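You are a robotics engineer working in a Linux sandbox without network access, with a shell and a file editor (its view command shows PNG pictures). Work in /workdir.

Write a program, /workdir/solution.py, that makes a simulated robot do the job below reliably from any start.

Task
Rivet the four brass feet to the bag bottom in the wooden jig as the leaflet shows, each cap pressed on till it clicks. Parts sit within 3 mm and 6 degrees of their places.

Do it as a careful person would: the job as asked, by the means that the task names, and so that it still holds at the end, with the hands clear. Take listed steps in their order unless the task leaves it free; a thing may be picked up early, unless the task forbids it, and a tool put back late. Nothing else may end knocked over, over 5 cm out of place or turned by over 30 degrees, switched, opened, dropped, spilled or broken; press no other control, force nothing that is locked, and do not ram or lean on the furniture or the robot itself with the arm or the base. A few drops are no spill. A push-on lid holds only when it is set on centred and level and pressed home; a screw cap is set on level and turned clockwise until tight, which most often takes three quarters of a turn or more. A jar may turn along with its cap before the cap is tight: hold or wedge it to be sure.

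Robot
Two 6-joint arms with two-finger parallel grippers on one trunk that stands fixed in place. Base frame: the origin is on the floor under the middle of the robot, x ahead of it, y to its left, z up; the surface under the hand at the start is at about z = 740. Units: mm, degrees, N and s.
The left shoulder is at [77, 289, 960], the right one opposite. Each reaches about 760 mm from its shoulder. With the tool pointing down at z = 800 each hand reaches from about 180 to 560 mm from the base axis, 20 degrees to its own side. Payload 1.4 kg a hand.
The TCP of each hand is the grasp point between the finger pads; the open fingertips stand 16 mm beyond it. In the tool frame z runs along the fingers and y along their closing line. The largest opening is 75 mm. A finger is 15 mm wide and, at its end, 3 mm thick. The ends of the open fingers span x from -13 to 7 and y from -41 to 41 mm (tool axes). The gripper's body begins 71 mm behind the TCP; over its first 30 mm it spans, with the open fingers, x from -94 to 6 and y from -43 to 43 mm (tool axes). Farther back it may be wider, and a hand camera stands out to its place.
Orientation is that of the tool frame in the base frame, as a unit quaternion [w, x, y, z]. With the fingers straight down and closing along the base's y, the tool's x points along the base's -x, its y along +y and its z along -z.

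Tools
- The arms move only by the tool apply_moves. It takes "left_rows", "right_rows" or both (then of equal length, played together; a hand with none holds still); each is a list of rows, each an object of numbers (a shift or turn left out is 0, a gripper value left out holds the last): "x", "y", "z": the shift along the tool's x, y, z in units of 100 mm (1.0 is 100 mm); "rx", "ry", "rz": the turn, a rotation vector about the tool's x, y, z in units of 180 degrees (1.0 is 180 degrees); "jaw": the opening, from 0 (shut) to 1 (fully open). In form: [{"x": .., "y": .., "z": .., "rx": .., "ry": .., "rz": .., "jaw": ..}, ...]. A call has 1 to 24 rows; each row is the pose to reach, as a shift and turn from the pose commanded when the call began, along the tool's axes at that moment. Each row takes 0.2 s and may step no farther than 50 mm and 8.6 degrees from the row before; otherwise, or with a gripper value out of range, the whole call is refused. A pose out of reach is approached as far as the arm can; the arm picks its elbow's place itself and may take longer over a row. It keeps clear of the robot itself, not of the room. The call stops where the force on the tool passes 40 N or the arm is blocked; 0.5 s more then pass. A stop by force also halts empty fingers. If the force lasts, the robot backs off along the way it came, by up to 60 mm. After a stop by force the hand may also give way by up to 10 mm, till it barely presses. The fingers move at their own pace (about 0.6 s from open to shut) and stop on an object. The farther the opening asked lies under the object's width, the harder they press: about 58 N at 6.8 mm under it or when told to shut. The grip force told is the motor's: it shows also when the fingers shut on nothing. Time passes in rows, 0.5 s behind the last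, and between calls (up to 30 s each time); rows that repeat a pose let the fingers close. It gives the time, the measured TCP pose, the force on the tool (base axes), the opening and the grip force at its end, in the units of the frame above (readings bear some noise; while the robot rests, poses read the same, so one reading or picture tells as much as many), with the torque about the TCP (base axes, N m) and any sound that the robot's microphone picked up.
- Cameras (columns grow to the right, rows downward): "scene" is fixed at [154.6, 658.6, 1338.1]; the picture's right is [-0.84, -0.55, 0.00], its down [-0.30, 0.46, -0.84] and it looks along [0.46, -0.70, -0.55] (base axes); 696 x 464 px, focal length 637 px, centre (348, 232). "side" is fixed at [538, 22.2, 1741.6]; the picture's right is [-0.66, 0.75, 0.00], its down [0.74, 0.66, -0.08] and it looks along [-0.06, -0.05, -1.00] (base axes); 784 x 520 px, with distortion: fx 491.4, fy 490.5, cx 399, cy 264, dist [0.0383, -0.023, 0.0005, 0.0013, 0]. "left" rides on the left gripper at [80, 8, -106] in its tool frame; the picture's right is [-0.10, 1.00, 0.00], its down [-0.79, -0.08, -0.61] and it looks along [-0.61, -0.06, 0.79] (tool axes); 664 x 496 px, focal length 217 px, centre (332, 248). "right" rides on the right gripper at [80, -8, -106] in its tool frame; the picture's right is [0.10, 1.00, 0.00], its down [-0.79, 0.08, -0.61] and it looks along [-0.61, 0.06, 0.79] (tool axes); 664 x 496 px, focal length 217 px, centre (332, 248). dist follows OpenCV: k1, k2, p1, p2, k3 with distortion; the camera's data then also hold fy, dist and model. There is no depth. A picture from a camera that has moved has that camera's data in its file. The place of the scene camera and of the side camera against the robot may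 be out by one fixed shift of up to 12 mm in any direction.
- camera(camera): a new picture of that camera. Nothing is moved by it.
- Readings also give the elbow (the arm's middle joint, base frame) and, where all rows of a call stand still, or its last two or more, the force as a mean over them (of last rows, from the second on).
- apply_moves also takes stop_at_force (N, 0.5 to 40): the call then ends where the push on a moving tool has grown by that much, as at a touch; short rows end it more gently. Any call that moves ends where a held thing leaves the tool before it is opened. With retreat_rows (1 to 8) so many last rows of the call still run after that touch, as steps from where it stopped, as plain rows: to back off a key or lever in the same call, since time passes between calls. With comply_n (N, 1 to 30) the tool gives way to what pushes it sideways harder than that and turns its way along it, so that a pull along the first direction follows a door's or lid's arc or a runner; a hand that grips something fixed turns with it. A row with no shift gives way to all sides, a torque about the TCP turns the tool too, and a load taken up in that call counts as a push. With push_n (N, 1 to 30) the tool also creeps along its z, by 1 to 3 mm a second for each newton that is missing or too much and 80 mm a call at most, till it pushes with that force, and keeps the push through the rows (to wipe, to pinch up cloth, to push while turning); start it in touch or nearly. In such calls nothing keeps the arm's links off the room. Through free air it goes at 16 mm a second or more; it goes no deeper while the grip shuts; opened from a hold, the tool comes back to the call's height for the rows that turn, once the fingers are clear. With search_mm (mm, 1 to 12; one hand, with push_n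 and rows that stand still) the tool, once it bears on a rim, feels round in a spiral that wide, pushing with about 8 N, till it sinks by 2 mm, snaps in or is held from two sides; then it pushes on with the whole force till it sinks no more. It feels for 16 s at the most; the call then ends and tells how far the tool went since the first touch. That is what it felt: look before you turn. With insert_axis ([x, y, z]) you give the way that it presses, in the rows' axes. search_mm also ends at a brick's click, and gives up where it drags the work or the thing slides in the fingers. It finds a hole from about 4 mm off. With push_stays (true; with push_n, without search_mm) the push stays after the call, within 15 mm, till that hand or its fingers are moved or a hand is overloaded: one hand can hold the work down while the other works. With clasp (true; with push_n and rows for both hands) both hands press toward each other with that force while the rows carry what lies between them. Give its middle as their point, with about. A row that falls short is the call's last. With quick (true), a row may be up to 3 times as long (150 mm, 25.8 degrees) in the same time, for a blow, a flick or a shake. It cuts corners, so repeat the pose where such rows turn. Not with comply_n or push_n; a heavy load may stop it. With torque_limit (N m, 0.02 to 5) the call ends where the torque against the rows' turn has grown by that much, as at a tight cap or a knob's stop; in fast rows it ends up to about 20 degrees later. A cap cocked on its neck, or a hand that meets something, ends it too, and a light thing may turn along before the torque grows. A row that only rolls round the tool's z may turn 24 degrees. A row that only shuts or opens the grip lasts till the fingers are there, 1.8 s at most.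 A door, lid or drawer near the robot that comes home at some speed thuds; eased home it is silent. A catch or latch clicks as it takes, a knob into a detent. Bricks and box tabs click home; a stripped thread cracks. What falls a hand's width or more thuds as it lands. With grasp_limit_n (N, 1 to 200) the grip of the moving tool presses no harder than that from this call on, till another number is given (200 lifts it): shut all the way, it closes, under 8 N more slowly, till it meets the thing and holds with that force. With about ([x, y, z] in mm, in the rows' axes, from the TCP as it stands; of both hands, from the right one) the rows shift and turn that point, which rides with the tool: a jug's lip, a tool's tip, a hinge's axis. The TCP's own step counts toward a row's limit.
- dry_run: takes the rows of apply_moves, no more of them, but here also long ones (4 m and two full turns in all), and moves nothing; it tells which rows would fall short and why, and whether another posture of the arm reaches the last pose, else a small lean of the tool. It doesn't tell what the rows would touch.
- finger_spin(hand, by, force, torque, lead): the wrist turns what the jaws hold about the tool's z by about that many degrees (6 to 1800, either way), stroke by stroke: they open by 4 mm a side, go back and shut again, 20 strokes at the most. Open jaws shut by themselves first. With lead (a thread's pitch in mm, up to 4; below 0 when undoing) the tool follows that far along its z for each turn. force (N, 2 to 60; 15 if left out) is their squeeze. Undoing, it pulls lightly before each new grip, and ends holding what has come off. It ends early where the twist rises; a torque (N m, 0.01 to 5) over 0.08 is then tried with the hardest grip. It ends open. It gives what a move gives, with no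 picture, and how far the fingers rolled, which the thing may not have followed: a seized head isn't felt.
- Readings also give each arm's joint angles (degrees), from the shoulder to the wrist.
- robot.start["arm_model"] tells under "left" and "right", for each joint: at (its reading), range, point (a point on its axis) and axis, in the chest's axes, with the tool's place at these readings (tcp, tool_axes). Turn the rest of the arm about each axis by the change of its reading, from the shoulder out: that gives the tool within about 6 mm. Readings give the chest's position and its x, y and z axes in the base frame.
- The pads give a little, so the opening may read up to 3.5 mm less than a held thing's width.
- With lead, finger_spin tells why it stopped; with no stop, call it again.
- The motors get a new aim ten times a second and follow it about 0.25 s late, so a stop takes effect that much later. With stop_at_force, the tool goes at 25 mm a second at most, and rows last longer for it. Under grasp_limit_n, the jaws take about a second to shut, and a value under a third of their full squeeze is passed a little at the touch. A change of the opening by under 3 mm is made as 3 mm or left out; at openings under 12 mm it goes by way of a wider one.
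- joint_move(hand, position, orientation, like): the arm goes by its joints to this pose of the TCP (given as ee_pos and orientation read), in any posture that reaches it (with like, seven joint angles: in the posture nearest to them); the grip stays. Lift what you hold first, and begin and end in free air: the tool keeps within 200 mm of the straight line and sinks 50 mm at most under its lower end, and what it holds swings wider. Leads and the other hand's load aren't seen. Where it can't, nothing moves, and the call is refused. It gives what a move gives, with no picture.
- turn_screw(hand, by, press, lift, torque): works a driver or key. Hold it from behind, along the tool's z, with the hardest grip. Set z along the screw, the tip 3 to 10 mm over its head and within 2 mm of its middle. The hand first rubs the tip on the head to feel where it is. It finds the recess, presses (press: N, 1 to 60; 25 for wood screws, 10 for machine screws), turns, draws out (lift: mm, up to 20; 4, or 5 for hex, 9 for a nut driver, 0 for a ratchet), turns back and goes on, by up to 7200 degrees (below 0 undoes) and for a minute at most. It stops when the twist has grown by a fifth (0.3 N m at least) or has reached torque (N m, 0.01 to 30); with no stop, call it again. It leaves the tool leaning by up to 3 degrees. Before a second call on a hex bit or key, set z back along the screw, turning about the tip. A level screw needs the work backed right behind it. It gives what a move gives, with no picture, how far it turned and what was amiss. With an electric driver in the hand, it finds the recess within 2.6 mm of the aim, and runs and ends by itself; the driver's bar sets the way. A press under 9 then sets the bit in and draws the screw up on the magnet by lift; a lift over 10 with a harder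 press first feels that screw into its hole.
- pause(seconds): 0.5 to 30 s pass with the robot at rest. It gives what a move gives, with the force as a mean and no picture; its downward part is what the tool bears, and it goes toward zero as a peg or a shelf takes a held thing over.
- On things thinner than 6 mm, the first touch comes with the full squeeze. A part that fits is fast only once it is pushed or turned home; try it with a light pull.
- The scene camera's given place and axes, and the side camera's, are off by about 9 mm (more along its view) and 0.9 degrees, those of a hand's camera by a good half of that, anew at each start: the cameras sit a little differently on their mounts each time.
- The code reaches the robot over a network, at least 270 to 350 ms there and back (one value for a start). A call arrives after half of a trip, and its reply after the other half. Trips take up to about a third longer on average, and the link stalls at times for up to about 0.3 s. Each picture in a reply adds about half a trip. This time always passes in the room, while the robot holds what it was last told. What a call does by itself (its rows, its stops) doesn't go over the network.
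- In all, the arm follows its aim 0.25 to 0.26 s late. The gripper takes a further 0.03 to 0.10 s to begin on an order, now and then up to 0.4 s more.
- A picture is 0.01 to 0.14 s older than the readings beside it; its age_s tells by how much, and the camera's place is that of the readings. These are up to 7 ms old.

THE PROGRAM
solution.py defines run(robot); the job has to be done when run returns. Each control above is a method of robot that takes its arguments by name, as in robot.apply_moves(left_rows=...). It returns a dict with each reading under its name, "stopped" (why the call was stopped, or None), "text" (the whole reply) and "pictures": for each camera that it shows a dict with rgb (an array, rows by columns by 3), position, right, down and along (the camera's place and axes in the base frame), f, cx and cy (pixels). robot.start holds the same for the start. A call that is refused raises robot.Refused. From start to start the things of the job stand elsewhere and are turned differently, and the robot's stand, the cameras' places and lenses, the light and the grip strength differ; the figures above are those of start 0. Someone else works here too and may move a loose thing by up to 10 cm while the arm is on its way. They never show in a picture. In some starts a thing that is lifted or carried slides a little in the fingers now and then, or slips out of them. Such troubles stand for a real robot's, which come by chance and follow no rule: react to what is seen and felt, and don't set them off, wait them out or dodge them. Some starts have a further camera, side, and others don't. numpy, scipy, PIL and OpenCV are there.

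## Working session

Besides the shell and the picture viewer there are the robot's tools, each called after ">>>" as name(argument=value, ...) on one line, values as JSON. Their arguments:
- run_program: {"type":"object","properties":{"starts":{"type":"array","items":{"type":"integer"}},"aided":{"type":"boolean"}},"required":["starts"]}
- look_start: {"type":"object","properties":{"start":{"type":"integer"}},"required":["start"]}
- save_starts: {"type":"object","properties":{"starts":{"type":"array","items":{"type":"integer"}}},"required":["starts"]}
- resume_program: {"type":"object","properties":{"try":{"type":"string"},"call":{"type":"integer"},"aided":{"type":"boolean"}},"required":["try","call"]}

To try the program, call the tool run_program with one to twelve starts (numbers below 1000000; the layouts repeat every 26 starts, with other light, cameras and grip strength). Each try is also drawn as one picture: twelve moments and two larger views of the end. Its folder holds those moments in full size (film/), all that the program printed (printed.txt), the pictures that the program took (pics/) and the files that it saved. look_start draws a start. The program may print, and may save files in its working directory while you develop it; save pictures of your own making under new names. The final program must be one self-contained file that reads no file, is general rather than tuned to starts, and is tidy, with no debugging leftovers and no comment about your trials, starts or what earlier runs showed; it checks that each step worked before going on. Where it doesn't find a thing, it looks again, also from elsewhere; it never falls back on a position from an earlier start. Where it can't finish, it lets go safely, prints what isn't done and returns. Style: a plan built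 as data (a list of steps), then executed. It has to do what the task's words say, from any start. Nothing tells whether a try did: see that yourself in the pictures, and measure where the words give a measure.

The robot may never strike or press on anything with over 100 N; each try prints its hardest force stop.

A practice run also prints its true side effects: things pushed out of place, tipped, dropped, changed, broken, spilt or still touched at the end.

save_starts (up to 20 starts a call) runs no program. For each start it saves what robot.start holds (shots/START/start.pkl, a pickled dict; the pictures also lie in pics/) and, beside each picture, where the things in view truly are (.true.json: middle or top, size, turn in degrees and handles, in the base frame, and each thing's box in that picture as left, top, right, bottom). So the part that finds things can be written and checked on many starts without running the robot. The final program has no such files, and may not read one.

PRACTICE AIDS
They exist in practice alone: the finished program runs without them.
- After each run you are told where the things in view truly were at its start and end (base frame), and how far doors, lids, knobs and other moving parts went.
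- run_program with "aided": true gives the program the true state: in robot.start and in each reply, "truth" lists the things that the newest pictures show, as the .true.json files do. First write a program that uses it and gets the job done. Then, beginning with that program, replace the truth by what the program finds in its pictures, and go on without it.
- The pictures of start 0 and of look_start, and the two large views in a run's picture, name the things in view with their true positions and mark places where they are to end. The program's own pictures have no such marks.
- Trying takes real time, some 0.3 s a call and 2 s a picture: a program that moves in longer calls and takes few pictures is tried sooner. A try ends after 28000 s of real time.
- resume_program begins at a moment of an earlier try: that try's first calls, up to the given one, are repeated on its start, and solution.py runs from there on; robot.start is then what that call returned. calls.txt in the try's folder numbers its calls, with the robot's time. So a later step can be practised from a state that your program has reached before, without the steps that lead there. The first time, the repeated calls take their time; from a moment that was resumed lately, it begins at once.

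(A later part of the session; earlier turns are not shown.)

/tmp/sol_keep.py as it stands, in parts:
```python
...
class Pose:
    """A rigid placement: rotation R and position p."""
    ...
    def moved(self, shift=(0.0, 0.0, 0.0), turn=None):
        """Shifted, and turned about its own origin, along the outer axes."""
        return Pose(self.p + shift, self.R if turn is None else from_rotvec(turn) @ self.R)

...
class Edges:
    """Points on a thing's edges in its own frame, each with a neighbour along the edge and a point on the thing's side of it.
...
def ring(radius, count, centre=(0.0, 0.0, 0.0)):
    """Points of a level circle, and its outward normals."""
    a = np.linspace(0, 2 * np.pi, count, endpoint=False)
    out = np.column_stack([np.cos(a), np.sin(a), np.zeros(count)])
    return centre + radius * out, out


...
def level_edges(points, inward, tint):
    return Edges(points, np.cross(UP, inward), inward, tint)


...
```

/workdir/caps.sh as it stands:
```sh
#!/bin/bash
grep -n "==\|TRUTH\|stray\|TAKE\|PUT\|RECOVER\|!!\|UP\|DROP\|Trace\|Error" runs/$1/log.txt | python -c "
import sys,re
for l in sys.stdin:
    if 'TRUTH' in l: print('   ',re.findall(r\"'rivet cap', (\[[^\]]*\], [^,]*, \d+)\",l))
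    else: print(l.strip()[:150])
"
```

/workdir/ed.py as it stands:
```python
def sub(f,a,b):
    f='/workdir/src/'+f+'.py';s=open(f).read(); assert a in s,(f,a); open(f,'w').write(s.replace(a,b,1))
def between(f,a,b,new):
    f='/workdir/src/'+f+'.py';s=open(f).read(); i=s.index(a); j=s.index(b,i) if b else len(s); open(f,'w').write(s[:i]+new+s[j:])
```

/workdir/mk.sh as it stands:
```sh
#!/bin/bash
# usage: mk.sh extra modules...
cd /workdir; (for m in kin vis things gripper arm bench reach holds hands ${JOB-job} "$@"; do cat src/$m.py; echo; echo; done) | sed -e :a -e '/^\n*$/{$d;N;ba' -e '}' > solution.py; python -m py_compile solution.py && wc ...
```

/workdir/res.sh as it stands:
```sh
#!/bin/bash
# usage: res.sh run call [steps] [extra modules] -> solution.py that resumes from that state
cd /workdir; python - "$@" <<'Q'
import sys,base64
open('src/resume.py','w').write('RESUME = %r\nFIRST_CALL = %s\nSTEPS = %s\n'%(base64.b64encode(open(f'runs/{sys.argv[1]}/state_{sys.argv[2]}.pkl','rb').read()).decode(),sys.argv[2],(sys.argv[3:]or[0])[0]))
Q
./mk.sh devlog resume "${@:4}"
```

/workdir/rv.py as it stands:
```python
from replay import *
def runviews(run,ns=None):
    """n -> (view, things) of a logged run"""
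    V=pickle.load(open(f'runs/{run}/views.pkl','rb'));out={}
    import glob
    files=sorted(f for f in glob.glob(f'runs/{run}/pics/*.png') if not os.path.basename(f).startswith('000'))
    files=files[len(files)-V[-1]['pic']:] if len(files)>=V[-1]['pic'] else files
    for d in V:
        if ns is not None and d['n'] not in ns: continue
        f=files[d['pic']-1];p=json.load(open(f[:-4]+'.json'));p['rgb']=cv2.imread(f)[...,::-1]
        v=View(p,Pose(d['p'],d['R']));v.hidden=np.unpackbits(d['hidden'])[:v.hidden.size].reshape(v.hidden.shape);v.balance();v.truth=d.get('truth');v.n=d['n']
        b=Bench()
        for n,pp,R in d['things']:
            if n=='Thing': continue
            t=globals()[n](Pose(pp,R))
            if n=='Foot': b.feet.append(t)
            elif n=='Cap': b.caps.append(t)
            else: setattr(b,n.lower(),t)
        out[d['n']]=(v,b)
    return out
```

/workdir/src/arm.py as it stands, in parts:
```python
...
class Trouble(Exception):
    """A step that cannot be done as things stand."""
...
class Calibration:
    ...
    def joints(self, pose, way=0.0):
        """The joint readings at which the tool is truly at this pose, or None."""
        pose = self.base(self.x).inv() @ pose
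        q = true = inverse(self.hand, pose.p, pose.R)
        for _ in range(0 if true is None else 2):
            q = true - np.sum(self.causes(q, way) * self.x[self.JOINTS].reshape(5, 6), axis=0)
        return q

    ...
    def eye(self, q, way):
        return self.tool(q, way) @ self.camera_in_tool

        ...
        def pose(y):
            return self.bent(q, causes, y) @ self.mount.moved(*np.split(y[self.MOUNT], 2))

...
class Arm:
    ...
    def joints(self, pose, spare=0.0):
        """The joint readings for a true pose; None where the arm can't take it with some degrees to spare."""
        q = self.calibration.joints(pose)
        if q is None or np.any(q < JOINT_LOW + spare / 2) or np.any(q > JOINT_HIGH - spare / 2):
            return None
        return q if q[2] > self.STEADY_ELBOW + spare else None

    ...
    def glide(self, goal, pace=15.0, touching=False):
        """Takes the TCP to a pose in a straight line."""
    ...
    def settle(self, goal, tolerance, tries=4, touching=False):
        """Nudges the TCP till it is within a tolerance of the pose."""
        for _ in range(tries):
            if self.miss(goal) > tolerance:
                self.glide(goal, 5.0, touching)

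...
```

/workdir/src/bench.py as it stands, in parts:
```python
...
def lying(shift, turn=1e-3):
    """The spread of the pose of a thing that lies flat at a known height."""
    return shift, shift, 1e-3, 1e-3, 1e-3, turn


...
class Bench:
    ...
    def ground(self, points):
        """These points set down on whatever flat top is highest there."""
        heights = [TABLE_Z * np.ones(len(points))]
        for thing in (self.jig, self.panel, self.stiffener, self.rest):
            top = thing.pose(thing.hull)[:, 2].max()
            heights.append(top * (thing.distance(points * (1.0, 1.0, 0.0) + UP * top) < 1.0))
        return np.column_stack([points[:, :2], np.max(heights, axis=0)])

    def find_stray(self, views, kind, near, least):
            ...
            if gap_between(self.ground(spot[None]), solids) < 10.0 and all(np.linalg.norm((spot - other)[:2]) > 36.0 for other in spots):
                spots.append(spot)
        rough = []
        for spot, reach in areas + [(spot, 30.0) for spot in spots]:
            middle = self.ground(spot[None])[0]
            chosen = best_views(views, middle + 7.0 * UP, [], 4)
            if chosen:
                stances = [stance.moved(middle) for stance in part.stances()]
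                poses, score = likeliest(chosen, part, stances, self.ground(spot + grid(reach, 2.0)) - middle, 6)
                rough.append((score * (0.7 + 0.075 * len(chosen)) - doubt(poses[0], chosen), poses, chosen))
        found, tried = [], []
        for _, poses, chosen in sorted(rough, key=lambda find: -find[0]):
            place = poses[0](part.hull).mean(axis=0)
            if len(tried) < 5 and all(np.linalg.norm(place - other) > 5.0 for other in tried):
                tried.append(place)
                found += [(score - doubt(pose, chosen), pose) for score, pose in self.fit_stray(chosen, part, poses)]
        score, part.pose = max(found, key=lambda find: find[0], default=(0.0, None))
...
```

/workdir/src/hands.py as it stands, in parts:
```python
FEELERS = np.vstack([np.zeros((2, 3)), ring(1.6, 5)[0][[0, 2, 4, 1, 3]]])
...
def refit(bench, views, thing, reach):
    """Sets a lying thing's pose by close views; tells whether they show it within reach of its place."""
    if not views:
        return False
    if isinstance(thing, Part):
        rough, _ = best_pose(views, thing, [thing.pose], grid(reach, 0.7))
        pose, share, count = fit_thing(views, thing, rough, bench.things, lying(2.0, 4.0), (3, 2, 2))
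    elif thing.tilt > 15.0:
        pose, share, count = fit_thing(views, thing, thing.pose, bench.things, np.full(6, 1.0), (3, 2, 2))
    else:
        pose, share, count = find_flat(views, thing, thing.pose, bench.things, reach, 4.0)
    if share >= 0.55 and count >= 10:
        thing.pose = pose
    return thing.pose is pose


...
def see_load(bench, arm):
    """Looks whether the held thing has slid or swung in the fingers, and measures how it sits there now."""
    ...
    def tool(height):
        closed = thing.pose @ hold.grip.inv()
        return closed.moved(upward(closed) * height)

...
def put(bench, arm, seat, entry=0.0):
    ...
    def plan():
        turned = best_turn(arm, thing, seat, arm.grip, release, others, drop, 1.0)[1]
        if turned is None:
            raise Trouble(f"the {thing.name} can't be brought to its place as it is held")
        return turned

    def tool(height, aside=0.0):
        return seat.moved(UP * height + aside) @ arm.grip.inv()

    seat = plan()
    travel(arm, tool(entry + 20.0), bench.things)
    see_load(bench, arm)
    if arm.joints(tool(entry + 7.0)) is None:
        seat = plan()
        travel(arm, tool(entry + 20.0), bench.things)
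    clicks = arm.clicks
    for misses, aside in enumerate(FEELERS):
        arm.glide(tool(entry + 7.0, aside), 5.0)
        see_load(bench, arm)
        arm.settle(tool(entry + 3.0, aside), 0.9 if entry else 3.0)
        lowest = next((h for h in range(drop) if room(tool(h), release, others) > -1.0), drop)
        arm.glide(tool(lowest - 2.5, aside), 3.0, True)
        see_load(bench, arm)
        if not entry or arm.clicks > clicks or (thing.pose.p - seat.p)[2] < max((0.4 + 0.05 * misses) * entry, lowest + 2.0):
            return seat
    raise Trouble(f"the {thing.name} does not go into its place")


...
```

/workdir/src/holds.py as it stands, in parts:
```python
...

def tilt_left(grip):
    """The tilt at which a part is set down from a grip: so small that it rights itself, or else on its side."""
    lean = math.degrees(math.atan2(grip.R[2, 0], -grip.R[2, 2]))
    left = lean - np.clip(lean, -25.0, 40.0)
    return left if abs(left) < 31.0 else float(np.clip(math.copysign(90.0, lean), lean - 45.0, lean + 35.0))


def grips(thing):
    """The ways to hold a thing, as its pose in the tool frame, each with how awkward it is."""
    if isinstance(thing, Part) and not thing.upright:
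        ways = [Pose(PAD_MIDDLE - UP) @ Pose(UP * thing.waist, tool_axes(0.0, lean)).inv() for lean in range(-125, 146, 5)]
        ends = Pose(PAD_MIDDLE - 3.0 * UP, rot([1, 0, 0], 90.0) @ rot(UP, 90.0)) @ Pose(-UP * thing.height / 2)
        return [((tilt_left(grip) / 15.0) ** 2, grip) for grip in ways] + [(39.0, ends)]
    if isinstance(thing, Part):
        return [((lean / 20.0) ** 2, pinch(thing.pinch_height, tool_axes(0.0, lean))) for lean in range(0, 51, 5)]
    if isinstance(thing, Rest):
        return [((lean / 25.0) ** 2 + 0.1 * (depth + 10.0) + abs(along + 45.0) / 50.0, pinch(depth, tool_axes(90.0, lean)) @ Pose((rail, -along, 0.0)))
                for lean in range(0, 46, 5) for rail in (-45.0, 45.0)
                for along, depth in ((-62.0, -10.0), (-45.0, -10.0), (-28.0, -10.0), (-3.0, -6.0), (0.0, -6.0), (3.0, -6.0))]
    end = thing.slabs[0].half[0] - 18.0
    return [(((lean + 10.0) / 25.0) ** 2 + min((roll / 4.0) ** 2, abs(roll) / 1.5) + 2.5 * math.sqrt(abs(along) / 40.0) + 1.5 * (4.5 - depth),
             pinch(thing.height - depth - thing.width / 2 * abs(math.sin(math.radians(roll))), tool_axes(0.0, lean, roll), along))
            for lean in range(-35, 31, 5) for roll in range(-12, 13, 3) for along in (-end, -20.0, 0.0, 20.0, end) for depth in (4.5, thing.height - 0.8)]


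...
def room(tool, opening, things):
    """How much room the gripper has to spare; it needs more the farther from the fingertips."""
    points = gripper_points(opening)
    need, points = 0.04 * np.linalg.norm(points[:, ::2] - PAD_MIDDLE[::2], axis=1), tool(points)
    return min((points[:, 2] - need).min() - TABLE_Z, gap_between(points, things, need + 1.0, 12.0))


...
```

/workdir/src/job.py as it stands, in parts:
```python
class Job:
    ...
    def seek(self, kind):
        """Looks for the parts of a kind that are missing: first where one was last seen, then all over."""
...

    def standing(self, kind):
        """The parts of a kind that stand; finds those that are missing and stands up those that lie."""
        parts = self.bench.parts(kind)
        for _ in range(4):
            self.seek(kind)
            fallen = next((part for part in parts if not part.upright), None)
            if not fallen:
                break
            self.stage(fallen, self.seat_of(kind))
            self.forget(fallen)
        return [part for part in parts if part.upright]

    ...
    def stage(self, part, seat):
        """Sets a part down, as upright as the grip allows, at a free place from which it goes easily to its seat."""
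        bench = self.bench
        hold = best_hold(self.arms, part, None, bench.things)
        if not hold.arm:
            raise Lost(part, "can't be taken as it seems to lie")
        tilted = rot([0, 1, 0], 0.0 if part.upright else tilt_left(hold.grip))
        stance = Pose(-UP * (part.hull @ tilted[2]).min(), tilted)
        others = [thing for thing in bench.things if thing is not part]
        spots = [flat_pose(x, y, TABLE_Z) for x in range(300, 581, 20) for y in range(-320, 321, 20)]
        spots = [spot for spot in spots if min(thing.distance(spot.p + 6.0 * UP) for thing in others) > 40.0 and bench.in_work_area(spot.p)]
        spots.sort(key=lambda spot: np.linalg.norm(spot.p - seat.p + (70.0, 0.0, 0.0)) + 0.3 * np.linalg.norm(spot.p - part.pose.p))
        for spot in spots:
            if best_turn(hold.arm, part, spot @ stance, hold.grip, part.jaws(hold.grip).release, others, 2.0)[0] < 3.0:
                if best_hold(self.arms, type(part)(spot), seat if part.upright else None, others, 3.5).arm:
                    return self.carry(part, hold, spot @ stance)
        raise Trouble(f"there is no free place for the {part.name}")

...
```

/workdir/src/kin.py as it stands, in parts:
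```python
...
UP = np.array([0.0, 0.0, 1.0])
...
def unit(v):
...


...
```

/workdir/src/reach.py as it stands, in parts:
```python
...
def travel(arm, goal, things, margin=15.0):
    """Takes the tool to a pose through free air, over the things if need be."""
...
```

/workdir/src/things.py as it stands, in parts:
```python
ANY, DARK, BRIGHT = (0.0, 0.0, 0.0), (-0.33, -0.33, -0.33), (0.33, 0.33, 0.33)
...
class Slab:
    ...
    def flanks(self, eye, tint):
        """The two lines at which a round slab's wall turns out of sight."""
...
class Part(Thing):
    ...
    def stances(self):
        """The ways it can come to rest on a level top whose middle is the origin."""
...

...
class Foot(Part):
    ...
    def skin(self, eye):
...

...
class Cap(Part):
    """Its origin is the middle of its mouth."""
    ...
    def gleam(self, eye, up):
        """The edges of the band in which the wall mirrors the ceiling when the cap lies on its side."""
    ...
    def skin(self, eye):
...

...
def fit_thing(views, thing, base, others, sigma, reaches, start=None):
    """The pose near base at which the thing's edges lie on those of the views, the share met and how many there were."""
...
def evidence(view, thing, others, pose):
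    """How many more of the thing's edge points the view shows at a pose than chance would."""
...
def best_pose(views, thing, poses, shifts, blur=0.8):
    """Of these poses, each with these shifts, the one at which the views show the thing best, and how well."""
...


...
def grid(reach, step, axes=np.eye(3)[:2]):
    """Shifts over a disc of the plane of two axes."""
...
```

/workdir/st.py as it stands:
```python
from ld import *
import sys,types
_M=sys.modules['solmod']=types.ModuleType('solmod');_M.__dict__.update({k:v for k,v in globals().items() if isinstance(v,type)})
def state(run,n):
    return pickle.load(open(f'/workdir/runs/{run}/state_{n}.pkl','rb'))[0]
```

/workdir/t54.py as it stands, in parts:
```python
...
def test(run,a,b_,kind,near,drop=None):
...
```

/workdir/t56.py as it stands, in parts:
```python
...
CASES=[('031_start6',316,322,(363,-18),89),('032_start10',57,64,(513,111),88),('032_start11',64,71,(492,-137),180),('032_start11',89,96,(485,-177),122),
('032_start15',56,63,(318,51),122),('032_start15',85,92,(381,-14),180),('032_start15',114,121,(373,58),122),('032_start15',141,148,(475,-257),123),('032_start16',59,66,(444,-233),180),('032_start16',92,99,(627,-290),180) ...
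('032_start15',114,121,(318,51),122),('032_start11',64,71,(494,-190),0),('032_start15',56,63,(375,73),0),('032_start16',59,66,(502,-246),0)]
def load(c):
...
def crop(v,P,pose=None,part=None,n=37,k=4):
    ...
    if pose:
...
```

```bash
cd /workdir; export OMP_NUM_THREADS=1; python - <<'E'
from ed import *
between('holds','def tilt_left(grip):','def grips(thing):','''def tilt_left(part, grip):
    """The least tilt at which a part can be set down from a grip: so small that it rights itself, or else one at which it rests."""
    lean = math.degrees(math.atan2(grip.R[2, 0], -grip.R[2, 2]))
    left = lean - np.clip(lean, -25.0, 40.0)
    return left if abs(left) < 31.0 else math.copysign(min([tilt for tilt in part.resting_tilts if tilt > abs(left) - 4.0], default=180.0), lean)


''')
sub('holds','for lean in range(-125, 146, 5)]','for lean in range(-175, 180, 5)]')
sub('holds','[((tilt_left(grip) / 15.0) ** 2, grip) for grip in ways] + [(39.0, ends)]','[((tilt_left(thing, grip) / 15.0) ** 2, grip) for grip in ways] + [(39.0, ends)]')
sub('job','else tilt_left(hold.grip))','else tilt_left(part, hold.grip))')
sub('job','''        for _ in range(4):
            self.seek(kind)''','''        for _ in range(9):
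            self.seek(kind)''')
sub('hands','''    if isinstance(thing, Part):
        options = [(evidence''','''    if isinstance(thing, Part) and thing.tilt > 60.0:
        return
    if isinstance(thing, Part):
        options = [(evidence''')
between('hands','    seat = plan()\n    travel(arm, tool(entry + 20.0), bench.things)\n    see_load','        arm.settle(tool(entry + 3.0','''    def is_feasible():
        return arm.joints(tool(entry + 7.0)) is not None and room(tool(entry + 7.0), release, others) > -3.0

    seat = plan()
    travel(arm, tool(entry + 20.0), bench.things)
    clicks = arm.clicks
    see_load(bench, arm)
    for misses, aside in enumerate(FEELERS):
        for _ in range(3):
            if not is_feasible():
                seat = plan()
                travel(arm, tool(entry + 20.0), bench.things)
            arm.glide(tool(entry + 7.0, aside), 5.0)
            see_load(bench, arm)
            if is_feasible():
                break
        else:
            raise Trouble(f"the {thing.name} keeps sliding in the fingers")
''')
E
sed -n '/^def put/,/^def press_home/p' src/hands.py
cat > t62.py <<'E'
from t56 import *
from t54 import test
test('033_start15',234,240,Cap,(340,100,748))
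test('033_start15',317,323,Cap,(380,60,748),(381,59))
test('033_start15',511,517,Cap,(380,0,748),(379,3))
rows=[]
for c in [('033_start15',234,240,(342,100),90),('033_start15',317,323,(383,62),90),('033_start15',511,517,(382,0),90)]:
    vs,b,P=load(c);r=[crop(v,P,k=5) for v in vs];r+=[r[0]*0]*(4-len(r));rows.append(np.hstack(r))
cv2.imwrite('v/m.png',np.vstack(rows)[...,::-1])
E
python t62.py
```

```text
def put(bench, arm, seat, entry=0.0):
    """Sets the held thing down at a seat that it enters over the last entry millimetres, and keeps hold of it."""
    thing, release = arm.load, arm.load.jaws(arm.grip).release
    others = [other for other in bench.things if other is not thing]
    drop = 4 if isinstance(thing, Part) else 9 if entry else 16

    def plan():
        turned = best_turn(arm, thing, seat, arm.grip, release, others, drop, 1.0)[1]
        if turned is None:
            raise Trouble(f"the {thing.name} can't be brought to its place as it is held")
        return turned

    def tool(height, aside=0.0):
        return seat.moved(UP * height + aside) @ arm.grip.inv()

    def is_feasible():
        return arm.joints(tool(entry + 7.0)) is not None and room(tool(entry + 7.0), release, others) > -3.0

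    seat = plan()
    travel(arm, tool(entry + 20.0), bench.things)
    clicks = arm.clicks
    see_load(bench, arm)
    for misses, aside in enumerate(FEELERS):
        for _ in range(3):
            if not is_feasible():
                seat = plan()
                travel(arm, tool(entry + 20.0), bench.things)
            arm.glide(tool(entry + 7.0, aside), 5.0)
            see_load(bench, arm)
            if is_feasible():
                break
        else:
            raise Trouble(f"the {thing.name} keeps sliding in the fingers")
        arm.settle(tool(entry + 3.0, aside), 0.9 if entry else 3.0)
        lowest = next((h for h in range(drop) if room(tool(h), release, others) > -1.0), drop)
        arm.glide(tool(lowest - 2.5, aside), 3.0, True)
        see_load(bench, arm)
        if not entry or arm.clicks > clicks or (thing.pose.p - seat.p)[2] < max((0.4 + 0.05 * misses) * entry, lowest + 2.0):
            return seat
    raise Trouble(f"the {thing.name} does not go into its place")


def press_home(bench, hold):
033_start15 234 4 -> ([330.0, 104.0, 748.0], 90) 24s [([330, 104, 748], 90.0, 0.27, 0.94, 40.0), ([362, 152, 748], 90.0, 0.26, 1.0, 40.0), ([402, 435, 752], 122.0, 0.14, 1.0, 40.0), ([546, 116, 744], 35.0, 0.3, 0.5, -1.4), ([405, 386, 752], 122.0, 0.15, 0.38, 40.0)]
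033_start15 317 4 -> ([381.0, 59.0, 748.0], 90) 30s [([381, 59, 748], 90.0, 0.44, 1.0, 28.7), ([551, 54, 755], 144.0, 0.21, 0.5, -1.4), ([549, 25, 744], 50.0, 0.25, 1.0, -1.4), ([544, 143, 745], 35.0, 0.24, 0.67, -1.3), ([549, 118, 755], 147.0, 0.18, 0.33, -1.0)]
033_start15 511 4 -> ([379.0, 3.0, 748.0], 90) 30s [([379, 3, 748], 90.0, 0.38, 1.0, 34.0), ([549, 118, 755], 148.0, 0.25, 0.33, -1.0), ([553, 27, 754], 148.0, 0.2, 0.33, -1.2), ([548, 143, 752], 122.0, 0.19, 1.0, -0.5), ([551, 57, 752], 122.0, 0.21, 1.0, -1.1)]
```

View /workdir/v/m.png

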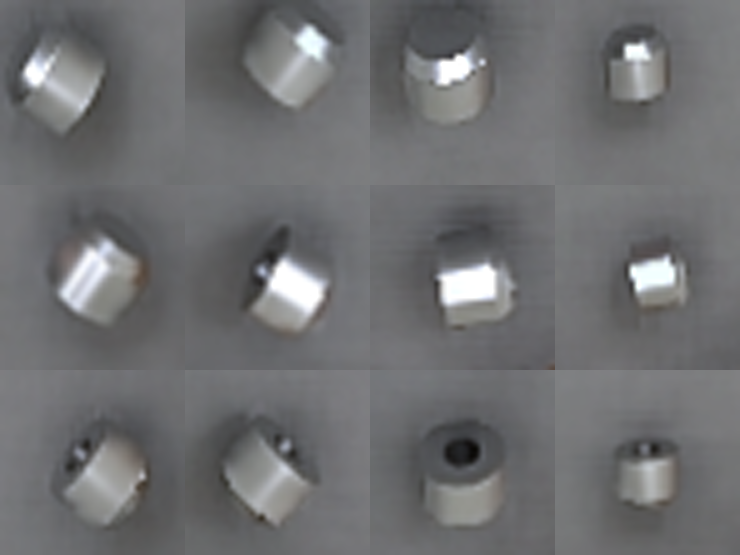

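```bash
cd /workdir; export OMP_NUM_THREADS=1; cat > t63.py <<'E'
from t56 import *
C2=CASES[:2]+[('033_start15',234,240,(336,103),90),('033_start15',317,323,(383,62),90),('033_start15',511,517,(382,0),90)]+CASES[-3:]+[CASES[2],CASES[4]]
L=[load(c) for c in C2]
e0=Cap.edges
def variant(low,sides,hw=36,wall=None):
    def edges(self,eye,up):
        g=e0(self,eye,UP)
        if abs(up[2])>=.25: return g
        if low is None: return e0(self,eye,up)
        g=g[g.points@up>low]
        if wall: 
            r=np.linalg.norm(g.points[:,:2],axis=1);m=unit(unit(up*(1,1,0))+unit(eye*(1,1,0)));lit=(r>7)&(g.points@m>7.9*math.cos(math.radians(wall)))&(np.abs(g.along[:,2])<.5)
            inward=np.where(lit[:,None],np.outer(np.sign(5-g.points[:,2]),UP),g.inward);g=Edges(g.points,g.along,inward,np.where(lit[:,None],BRIGHT,g.tint))
        return g+e0(self,eye,up)[-18:] if sides else g
    return edges
for name,f in dict(gleam=variant(None,0),up_s=variant(-2,1),up2_s=variant(1,1),up=variant(-2,0),up_s_w=variant(-2,1,wall=40),up2_s_w=variant(1,1,wall=40)).items():
  Cap.edges=f;print(name)
  for (vs,b,P),c in zip(L,C2):
    part=Cap(Pose());mid=b.ground(P[None])[0];places=grid(10,2.0);res=[]
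    for s in part.stances():
        if name!='gleam' and round(Cap(s).tilt)!=90: continue
        r,sc=best_pose(vs,part,[s.moved(mid)],places,1.2);r=best_pose(vs,part,[r],grid(2,.7))[0];pose,sh,n=fit_thing(vs,part,r,b.things,lying(2.,8.),(3,2,2))
        res.append((.5*(sum(evidence(v,part,b.things,pose) for v in vs)+(sh-.4)*n)/max(n,100),sc,sh,n,pose,round(math.degrees(math.atan2(pose.R[1,2],pose.R[0,2]))),round(Cap(pose).tilt)))
    res.sort(key=lambda r:-r[0]);out=[]
    for r in res:
        if all(r[4].R[:,2]@o[4].R[:,2]<.9 for o in out): out.append(r)
    print('   ',c[4],' | '.join(f'{r[0]:.2f} r{r[1]:.2f} s{r[2]:.2f} t{r[6]} az{r[5]}' for r in out[:3]))
E
python t63.py
```

```text
gleam
    89 0.46 r0.73 s0.84 t90 az39 | 0.38 r0.65 s0.74 t90 az-139 | 0.25 r0.69 s0.54 t90 az-29
    88 0.44 r0.85 s0.72 t90 az-117 | 0.35 r0.79 s0.61 t90 az62 | 0.23 r0.75 s0.45 t0 az-144
    90 0.28 r0.65 s0.61 t90 az-28 | 0.27 r0.57 s0.63 t90 az148 | 0.26 r0.65 s0.62 t0 az172
    90 0.44 r0.74 s0.81 t90 az60 | 0.33 r0.72 s0.72 t90 az-120 | 0.33 r0.69 s0.68 t90 az-25
    90 0.38 r0.71 s0.67 t90 az-38 | 0.33 r0.62 s0.69 t90 az-125 | 0.31 r0.59 s0.68 t90 az142
    0 0.49 r0.79 s0.87 t0 az-18 | 0.28 r0.68 s0.59 t90 az-61 | 0.24 r0.65 s0.58 t90 az-2
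    0 0.45 r0.74 s0.86 t0 az-64 | 0.35 r0.67 s0.76 t90 az-31 | 0.35 r0.67 s0.73 t90 az-58
    0 0.45 r0.78 s0.84 t0 az62 | 0.34 r0.70 s0.73 t90 az-59 | 0.34 r0.68 s0.74 t90 az-1
    180 0.50 r0.81 s0.86 t180 az17 | 0.32 r0.82 s0.58 t0 az22 | 0.28 r0.70 s0.61 t122 az1
    122 0.39 r0.54 s0.88 t122 az-89 | 0.19 r0.46 s0.62 t180 az96 | 0.17 r0.38 s0.64 t122 az-4
up_s
    89 0.24 r0.53 s0.65 t90 az38 | 0.20 r0.51 s0.60 t90 az-127 | 0.17 r0.54 s0.51 t90 az-30
    88 0.35 r0.61 s0.75 t90 az-117 | 0.18 r0.59 s0.53 t90 az-29 | 0.15 r0.53 s0.52 t90 az65
    90 0.35 r0.43 s0.84 t90 az149 | 0.21 r0.53 s0.61 t90 az-120 | 0.18 r0.50 s0.59 t90 az60
    90 0.30 r0.56 s0.76 t90 az60 | 0.21 r0.53 s0.71 t90 az-119 | 0.19 r0.51 s0.59 t90 az-32
    90 0.29 r0.55 s0.73 t90 az-55 | 0.24 r0.49 s0.75 t90 az141 | 0.19 r0.50 s0.61 t90 az-125
    0 0.20 r0.53 s0.60 t90 az-6 | 0.19 r0.50 s0.58 t90 az-58 | 0.16 r0.49 s0.57 t90 az-96
    0 0.29 r0.53 s0.72 t90 az-34 | 0.22 r0.49 s0.65 t90 az-60 | 0.22 r0.50 s0.64 t90 az-2
    0 0.25 r0.50 s0.68 t90 az-3 | 0.24 r0.55 s0.63 t90 az90 | 0.21 r0.51 s0.61 t90 az-92
    180 0.19 r0.56 s0.57 t90 az63 | 0.18 r0.50 s0.60 t90 az90 | 0.17 r0.51 s0.56 t90 az147
    122 0.09 r0.27 s0.61 t90 az-85 | 0.09 r0.32 s0.56 t90 az86 | 0.08 r0.28 s0.56 t90 az53
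up2_s
    89 0.27 r0.58 s0.66 t90 az38 | 0.23 r0.63 s0.55 t90 az-30 | 0.23 r0.57 s0.59 t90 az-123
    88 0.41 r0.71 s0.79 t90 az-117 | 0.26 r0.59 s0.60 t90 az63 | 0.25 r0.66 s0.57 t90 az-26
    90 0.39 r0.48 s0.87 t90 az149 | 0.23 r0.50 s0.64 t90 az-34 | 0.22 r0.55 s0.61 t90 az60
    90 0.30 r0.59 s0.73 t90 az60 | 0.25 r0.62 s0.62 t90 az-32 | 0.23 r0.57 s0.63 t90 az-96
    90 0.33 r0.61 s0.73 t90 az-54 | 0.22 r0.53 s0.63 t90 az-125 | 0.22 r0.51 s0.69 t90 az141
    0 0.25 r0.63 s0.62 t90 az-3 | 0.24 r0.58 s0.62 t90 az-30 | 0.23 r0.58 s0.58 t90 az-62
    0 0.32 r0.62 s0.73 t90 az-31 | 0.30 r0.57 s0.72 t90 az-61 | 0.26 r0.58 s0.67 t90 az-2
    0 0.33 r0.59 s0.75 t90 az-26 | 0.32 r0.63 s0.69 t90 az32 | 0.29 r0.64 s0.64 t90 az59
    180 0.22 r0.60 s0.58 t90 az1 | 0.21 r0.54 s0.58 t90 az116 | 0.21 r0.55 s0.58 t90 az-64
    122 0.09 r0.27 s0.56 t90 az-56 | 0.09 r0.32 s0.54 t90 az86 | 0.07 r0.30 s0.53 t90 az57
up
    89 0.16 r0.37 s0.67 t90 az38 | 0.16 r0.51 s0.53 t90 az123 | 0.15 r0.36 s0.65 t90 az-126
    88 0.31 r0.43 s0.83 t90 az63 | 0.30 r0.47 s0.78 t90 az-117 | 0.17 r0.56 s0.50 t90 az151
    90 0.29 r0.34 s0.84 t90 az149 | 0.23 r0.35 s0.73 t90 az-32 | 0.18 r0.53 s0.56 t90 az-121
    90 0.33 r0.47 s0.85 t90 az60 | 0.27 r0.39 s0.81 t90 az-120 | 0.16 r0.53 s0.54 t90 az122
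    90 0.33 r0.51 s0.75 t90 az-40 | 0.26 r0.43 s0.77 t90 az141 | 0.15 r0.40 s0.60 t90 az-152
    0 0.15 r0.38 s0.61 t90 az-60 | 0.14 r0.42 s0.57 t90 az30 | 0.14 r0.40 s0.59 t90 az63
    0 0.17 r0.40 s0.65 t90 az-32 | 0.16 r0.42 s0.61 t90 az30 | 0.14 r0.39 s0.64 t90 az-88
    0 0.21 r0.42 s0.64 t90 az-84 | 0.21 r0.45 s0.67 t90 az89 | 0.19 r0.45 s0.63 t90 az61
    180 0.21 r0.44 s0.62 t90 az-32 | 0.19 r0.47 s0.61 t90 az28 | 0.18 r0.45 s0.60 t90 az0
    122 0.16 r0.40 s0.62 t90 az-66 | 0.12 r0.29 s0.60 t90 az54 | 0.10 r0.30 s0.54 t90 az154
up_s_w
    89 0.23 r0.53 s0.63 t90 az38 | 0.19 r0.51 s0.60 t90 az-127 | 0.16 r0.54 s0.50 t90 az-30
    88 0.35 r0.61 s0.75 t90 az-117 | 0.17 r0.59 s0.52 t90 az-29 | 0.15 r0.53 s0.53 t90 az65
    90 0.30 r0.39 s0.79 t90 az149 | 0.20 r0.53 s0.60 t90 az-120 | 0.18 r0.50 s0.59 t90 az61
    90 0.30 r0.57 s0.75 t90 az60 | 0.21 r0.53 s0.70 t90 az-119 | 0.18 r0.50 s0.58 t90 az-31
    90 0.29 r0.55 s0.73 t90 az-55 | 0.24 r0.49 s0.73 t90 az141 | 0.18 r0.49 s0.59 t90 az-125
    0 0.20 r0.52 s0.61 t90 az-6 | 0.19 r0.49 s0.58 t90 az-58 | 0.13 r0.50 s0.51 t90 az55
    0 0.27 r0.51 s0.72 t90 az-34 | 0.21 r0.50 s0.64 t90 az-2 | 0.18 r0.50 s0.58 t90 az32
    0 0.24 r0.55 s0.64 t90 az89 | 0.24 r0.48 s0.67 t90 az-3 | 0.21 r0.53 s0.61 t90 az32
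    180 0.16 r0.43 s0.58 t90 az114 | 0.16 r0.52 s0.55 t90 az64 | 0.14 r0.47 s0.57 t90 az-34
    122 0.05 r0.26 s0.56 t90 az-29 | 0.05 r0.22 s0.57 t90 az-87 | 0.05 r0.25 s0.55 t90 az87
up2_s_w
    89 0.26 r0.58 s0.64 t90 az38 | 0.23 r0.65 s0.55 t90 az-56 | 0.22 r0.57 s0.57 t90 az-122
    88 0.41 r0.71 s0.79 t90 az-117 | 0.26 r0.59 s0.60 t90 az63 | 0.24 r0.66 s0.55 t90 az-26
    90 0.33 r0.42 s0.80 t90 az149 | 0.21 r0.55 s0.59 t90 az61 | 0.19 r0.45 s0.64 t90 az-8
    90 0.29 r0.59 s0.72 t90 az60 | 0.24 r0.62 s0.61 t90 az-31 | 0.23 r0.57 s0.62 t90 az-96
    90 0.33 r0.61 s0.73 t90 az-54 | 0.22 r0.52 s0.61 t90 az-125 | 0.19 r0.51 s0.62 t90 az28
    0 0.25 r0.61 s0.63 t90 az-4 | 0.23 r0.56 s0.62 t90 az-31 | 0.20 r0.57 s0.53 t90 az-62
    0 0.29 r0.59 s0.70 t90 az-31 | 0.28 r0.54 s0.70 t90 az-61 | 0.24 r0.58 s0.65 t90 az-2
    0 0.32 r0.63 s0.69 t90 az32 | 0.30 r0.56 s0.72 t90 az-2 | 0.29 r0.64 s0.64 t90 az59
    180 0.17 r0.54 s0.56 t90 az1 | 0.17 r0.46 s0.57 t90 az116 | 0.16 r0.53 s0.50 t90 az-33
    122 0.06 r0.23 s0.56 t90 az-57 | 0.05 r0.23 s0.55 t90 az86 | 0.01 r0.21 s0.48 t90 az55
```

```bash
cd /workdir; export OMP_NUM_THREADS=1; python - <<'E'
from ed import *
between('things','        if abs(up[2]) < 0.25:','    def skin(self, eye):\n        return ring(4.8','''        body, crown = self.slabs
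        facing = body.facing(eye)
        edges = body.flanks(eye, ANY) + level_edges(body.outline + UP * body.top, -body.out, ANY)[facing > -0.25]
        edges = edges + level_edges(body.outline + UP * body.bottom, -body.out, ANY)[(facing > 0.3) | (eye[2] < 0.0)]
        if eye[2] > self.height:
            edges = edges + level_edges(crown.outline + UP * crown.top, -crown.out, ANY)
        elif eye[2] < 0.0:
            edges = edges + level_edges(*ring(3.2, 10), ANY)
        return edges if abs(up[2]) > 0.25 else edges[edges.points @ up > 1.0] + self.gleam(eye, up)

''')
E
sed -i 's/^for name,f in dict(.*/for name,f in dict(gleam=e0).items():/' t63.py; python t63.py
```

```text
gleam
    89 0.35 r0.59 s0.78 t90 az41 | 0.27 r0.54 s0.69 t90 az-139 | 0.24 r0.77 s0.45 t0 az138
    88 0.42 r0.73 s0.78 t90 az-117 | 0.35 r0.68 s0.71 t90 az63 | 0.23 r0.75 s0.45 t0 az-144
    90 0.31 r0.46 s0.77 t90 az148 | 0.26 r0.65 s0.62 t0 az172 | 0.24 r0.49 s0.64 t90 az-32
    90 0.36 r0.63 s0.79 t90 az60 | 0.28 r0.59 s0.74 t90 az-119 | 0.28 r0.64 s0.64 t90 az-26
    90 0.39 r0.63 s0.73 t90 az-41 | 0.33 r0.53 s0.76 t90 az140 | 0.25 r0.53 s0.65 t90 az-126
    0 0.49 r0.79 s0.87 t0 az-18 | 0.22 r0.53 s0.61 t180 az-39 | 0.22 r0.59 s0.59 t90 az-65
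    0 0.45 r0.74 s0.86 t0 az-64 | 0.32 r0.59 s0.69 t180 az-24 | 0.28 r0.60 s0.69 t90 az-28
    0 0.45 r0.78 s0.84 t0 az62 | 0.32 r0.66 s0.70 t180 az15 | 0.25 r0.59 s0.62 t90 az-59
    180 0.50 r0.81 s0.86 t180 az17 | 0.32 r0.82 s0.58 t0 az22 | 0.28 r0.70 s0.61 t122 az1
    122 0.39 r0.54 s0.88 t122 az-89 | 0.19 r0.46 s0.62 t180 az96 | 0.17 r0.38 s0.64 t122 az-4
```

```bash
cd /workdir; export OMP_NUM_THREADS=1; python - <<'E'
from ed import *
sub('bench',"self.ground(spot + grid(reach, 2.0)) - middle, 6)","self.ground(spot + grid(reach, 2.0)) - middle, len(stances))")
between('hands','    def is_feasible():','def press_home','''    def lowest():
        return next((height for height in range(drop) if room(tool(height), release, others) > -1.0), drop)

    def is_feasible():
        return arm.joints(tool(entry + 7.0)) is not None and room(tool(max(entry + 7.0, drop)), release, others) > -3.0

    def hover(aside):
        nonlocal seat
        for _ in range(3):
            if not is_feasible():
                seat = plan()
                travel(arm, tool(entry + 20.0), bench.things)
            arm.glide(tool(max(entry + 7.0, lowest() + 4.0), aside), 5.0)
            see_load(bench, arm)
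            if is_feasible():
                return arm.settle(tool(max(entry + 3.0, lowest()), aside), 0.9 if entry else 3.0)
        raise Trouble(f"the {thing.name} keeps sliding in the fingers")

    seat, clicks = plan(), arm.clicks
    travel(arm, tool(entry + 20.0), bench.things)
    see_load(bench, arm)
    for misses, aside in enumerate(FEELERS):
        hover(aside)
        end = lowest()
        arm.glide(tool(end - 2.5, aside), 3.0, True)
        see_load(bench, arm)
        if not entry or arm.clicks > clicks or (thing.pose.p - seat.p)[2] < max((0.4 + 0.05 * misses) * entry, end + 2.0):
            return seat
    raise Trouble(f"the {thing.name} does not go into its place")


''')
E
python t62.py; ./res.sh 032_start16 99 0 probe8
```

```text
033_start15 234 4 -> ([339.0, 100.0, 748.0], 90) 33s [([339, 100, 748], 90.0, 0.31, 1.0, 40.0), ([362, 151, 748], 90.0, 0.3, 1.0, 40.0), ([402, 435, 752], 122.0, 0.14, 1.0, 40.0), ([546, 116, 744], 35.0, 0.3, 0.5, -1.4), ([405, 386, 752], 122.0, 0.15, 0.38, 40.0)]
033_start15 317 4 -> ([381.0, 59.0, 748.0], 90) 42s [([381, 59, 748], 90.0, 0.36, 1.0, 28.7), ([551, 54, 755], 144.0, 0.21, 0.5, -1.4), ([549, 25, 744], 50.0, 0.25, 1.0, -1.4), ([544, 143, 745], 35.0, 0.24, 0.67, -1.3), ([549, 118, 755], 147.0, 0.18, 0.33, -1.0)]
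033_start15 511 4 -> ([379.0, 3.0, 748.0], 90) 39s [([379, 3, 748], 90.0, 0.39, 1.0, 34.0), ([549, 118, 755], 148.0, 0.25, 0.33, -1.0), ([545, 36, 748], 90.0, 0.22, 0.46, -3.2), ([548, 143, 752], 122.0, 0.19, 1.0, -0.5), ([551, 57, 752], 122.0, 0.21, 1.0, -1.1)]
2287 solution.py
```

>>> resume_program(try="032_start16", call=99, aided=true)

```text
start 16: the program ran to its end; ended at 977 s after 278 calls; force stops 0; side effects: none; picture: runs/034_start16/film.png
truly, at the start (base frame, mm): red bottom panel middle [574.0, -32.0, 755.0], turned -87.0 degrees; bottom stiffener middle [661.0, -28.0, 756.0], turned -87.0 degrees; brass bag foot middle [500.0, 135.0, 754.0], turned 20.0 degrees; brass bag foot middle [367.0, 16.0, 754.0], turned 135.0 degrees; brass bag foot middle [470.0, 199.0, 754.0], turned -101.0 degrees; brass bag foot middle [574.0, 237.0, 754.0], turned -8.0 degrees; rivet cap middle [478.0, -212.0, 746.0], turned -88.0 degrees; rivet cap middle [513.0, 79.0, 746.0], turned 119.0 degrees; rivet cap middle [621.0, -236.0, 746.0], turned -106.0 degrees; rivet cap middle [403.0, -180.0, 746.0], turned -56.0 degrees; cord lock spring middle [460.0, 393.0, 755.0], turned -90.0 degrees; black cord lock plunger middle [460.0, 337.0, 763.0], turned -90.0 degrees; cord lock spring middle [520.0, 393.0, 755.0], turned -90.0 degrees; teal cord lock plunger middle [520.0, 337.0, 763.0], turned -90.0 degrees; spring block middle [520.0, 365.0, 746.0], turned -90.0 degrees; cord lock spring middle [580.0, 393.0, 755.0], turned -90.0 degrees
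truly, at the end (base frame, mm): red bottom panel middle [574.0, -32.0, 755.0], turned -87.0 degrees; bottom stiffener middle [661.0, -28.0, 756.0], turned -87.0 degrees; brass bag foot middle [500.0, 135.0, 754.0], turned 20.0 degrees; brass bag foot middle [367.0, 16.0, 754.0], turned 135.0 degrees; brass bag foot middle [470.0, 199.0, 754.0], turned -101.0 degrees; brass bag foot middle [574.0, 237.0, 754.0], turned -8.0 degrees; rivet cap middle [500.0, -292.0, 746.0], turned -78.0 degrees; rivet cap middle [513.0, 79.0, 746.0], turned 119.0 degrees; rivet cap middle [338.0, -25.0, 746.0], turned 108.0 degrees; rivet cap middle [380.0, -67.0, 746.0], turned 144.0 degrees; cord lock spring middle [460.0, 393.0, 755.0], turned -90.0 degrees; black cord lock plunger middle [460.0, 337.0, 763.0], turned -90.0 degrees; cord lock spring middle [520.0, 393.0, 755.0], turned -90.0 degrees; teal cord lock plunger middle [520.0, 337.0, 763.0], turned -90.0 degrees; spring block middle [520.0, 365.0, 746.0], turned -90.0 degrees; cord lock spring middle [580.0, 393.0, 755.0], turned -90.0 degrees
All four feet are riveted.
calls 377 cpu 483
```

```bash
cd /workdir; ./caps.sh 034_start16
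```

```text
1:== stand 1 #99
38: stray (array([ 630. , -288.6,  752.1]), array([ 0.,  0., -1.]), 180)
39: stray (array([ 444.9, -232.3,  752.1]), array([ 0.,  0., -1.]), 180)
40: stray (array([ 524.2, -325.3,  740. ]), array([ 0., -0.,  1.]), 0)
41: TAKE right cap at [ 630. -289.  752.] cost 66.5 lean30 roll0 yaw-0 grip [-1.7  0.   8.2] q [ 6. 56. 76. 18. 94.  1.]
57: PUT cap at [400.  -80.  751.7]
77: stray None
114: stray (array([399.8, -81.8, 751.7]), array([-0.61,  0.59, -0.53]), 122)
115: TAKE right cap at [ 445. -232.  752.] cost 66.4 lean30 roll0 yaw15 grip [-1.7  0.   8.2] q [ 17.  28. 131.  -9.  92.  -2.]
131: PUT cap at [ 400.  -140.   751.7]
151: stray None
188: stray (array([ 401.3, -140.1,  751.7]), array([-0.64,  0.56, -0.53]), 122)
189: TAKE left cap at [400. -82. 752.] cost 36.2 lean17 roll0 yaw-44 grip [-4.3  0.  11.6] q [50. 45. 92. 19. 91.  5.]
206: PUT cap at [400.  -80.  747.9]
226: stray (array([399.8, -79.8, 747.9]), array([0.52, 0.86, 0.  ]), 90)
227: TAKE left cap at [ 401. -140.  752.] cost 36.2 lean17 roll0 yaw-41 grip [-4.3  0.  11.6] q [54. 55. 73. 29. 93. 12.]
244: PUT cap at [ 380.  -120.   747.9]
264: stray (array([ 381.3, -119.3,  747.9]), array([0.76, 0.65, 0.  ]), 90)
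265: TAKE left cap at [400. -80. 748.] cost 4.2 lean-25 roll0 yaw59 grip [ 6.   0.  15.3] q [34. 52. 89. 31. 64. 92.]
281: PUT cap at [360.  -60.  743.2]
301: stray (array([360.8, -60.1, 740. ]), array([ 0., -0.,  1.]), 0)
302: TAKE left cap at [ 381. -119.  748.] cost 3.1 lean-30 roll0 yaw40 grip [ 5.8  0.  15.8] q [38. 66. 63. 51. 59. 76.]
318: PUT cap at [ 400.  -100.   742.5]
338: stray (array([ 403.4, -101.5,  740. ]), array([-0.,  0.,  1.]), 0)
340: UP 4
    ['[500.0, -292.0, 746.0], -78.0, 0', '[513.0, 79.0, 746.0], 119.0, 0', '[338.0, -25.0, 746.0], 108.0, 0', '[380.0, -67.0, 746.0], 144.0, 0']
342:== stand 2 #376
344: UP 4
    ['[500.0, -292.0, 746.0], -78.0, 0', '[513.0, 79.0, 746.0], 119.0, 0', '[338.0, -25.0, 746.0], 108.0, 0', '[380.0, -67.0, 746.0], 144.0, 0']
346:== take the hands clear #376
    ['[500.0, -292.0, 746.0], -78.0, 0', '[513.0, 79.0, 746.0], 119.0, 0', '[338.0, -25.0, 746.0], 108.0, 0', '[380.0, -67.0, 746.0], 144.0, 0']
```

```bash
cd /workdir; ./mk.sh devlog; cat sm.sh
```

```text
2277 solution.py
#!/bin/bash
# usage: sm.sh rundir... : short story of the troubles
cd /workdir; for r in "$@"; do echo "--- $r"; python - $r <<'P'
import sys,re,ast
step=None;last=None
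for l in open('runs/'+sys.argv[1]+'/log.txt'):
    s=l.strip()
    if s.startswith('=='): step=s; continue
    out=None
    if s.startswith(('DROP','RECOVER','stray','Traceback')): out=s[:110]
    if s.startswith('DROP'): last=s.split()[1:3]
    if s.startswith('RECOVER'): what='foot' if 'foot' in s else 'cap' if 'cap' in s else 'plate'
    if s.startswith('TRUTH') and 'what' in globals() and what:
        T=ast.literal_eval(s[6:])
        if what=='plate': out='  T '+str([(t[0][-5:],*map(int,t[1]),t[2],t[3]) for t in T if t[0][-5:] in('panel','fener',' rest') or t[3]])
        else: out='  T '+str([(*map(int,t[1]),t[3]) for t in T if what in t[0]])
        what=None
    if out:
        if step: print(step); step=None
        print(' ',out)
P
done
```

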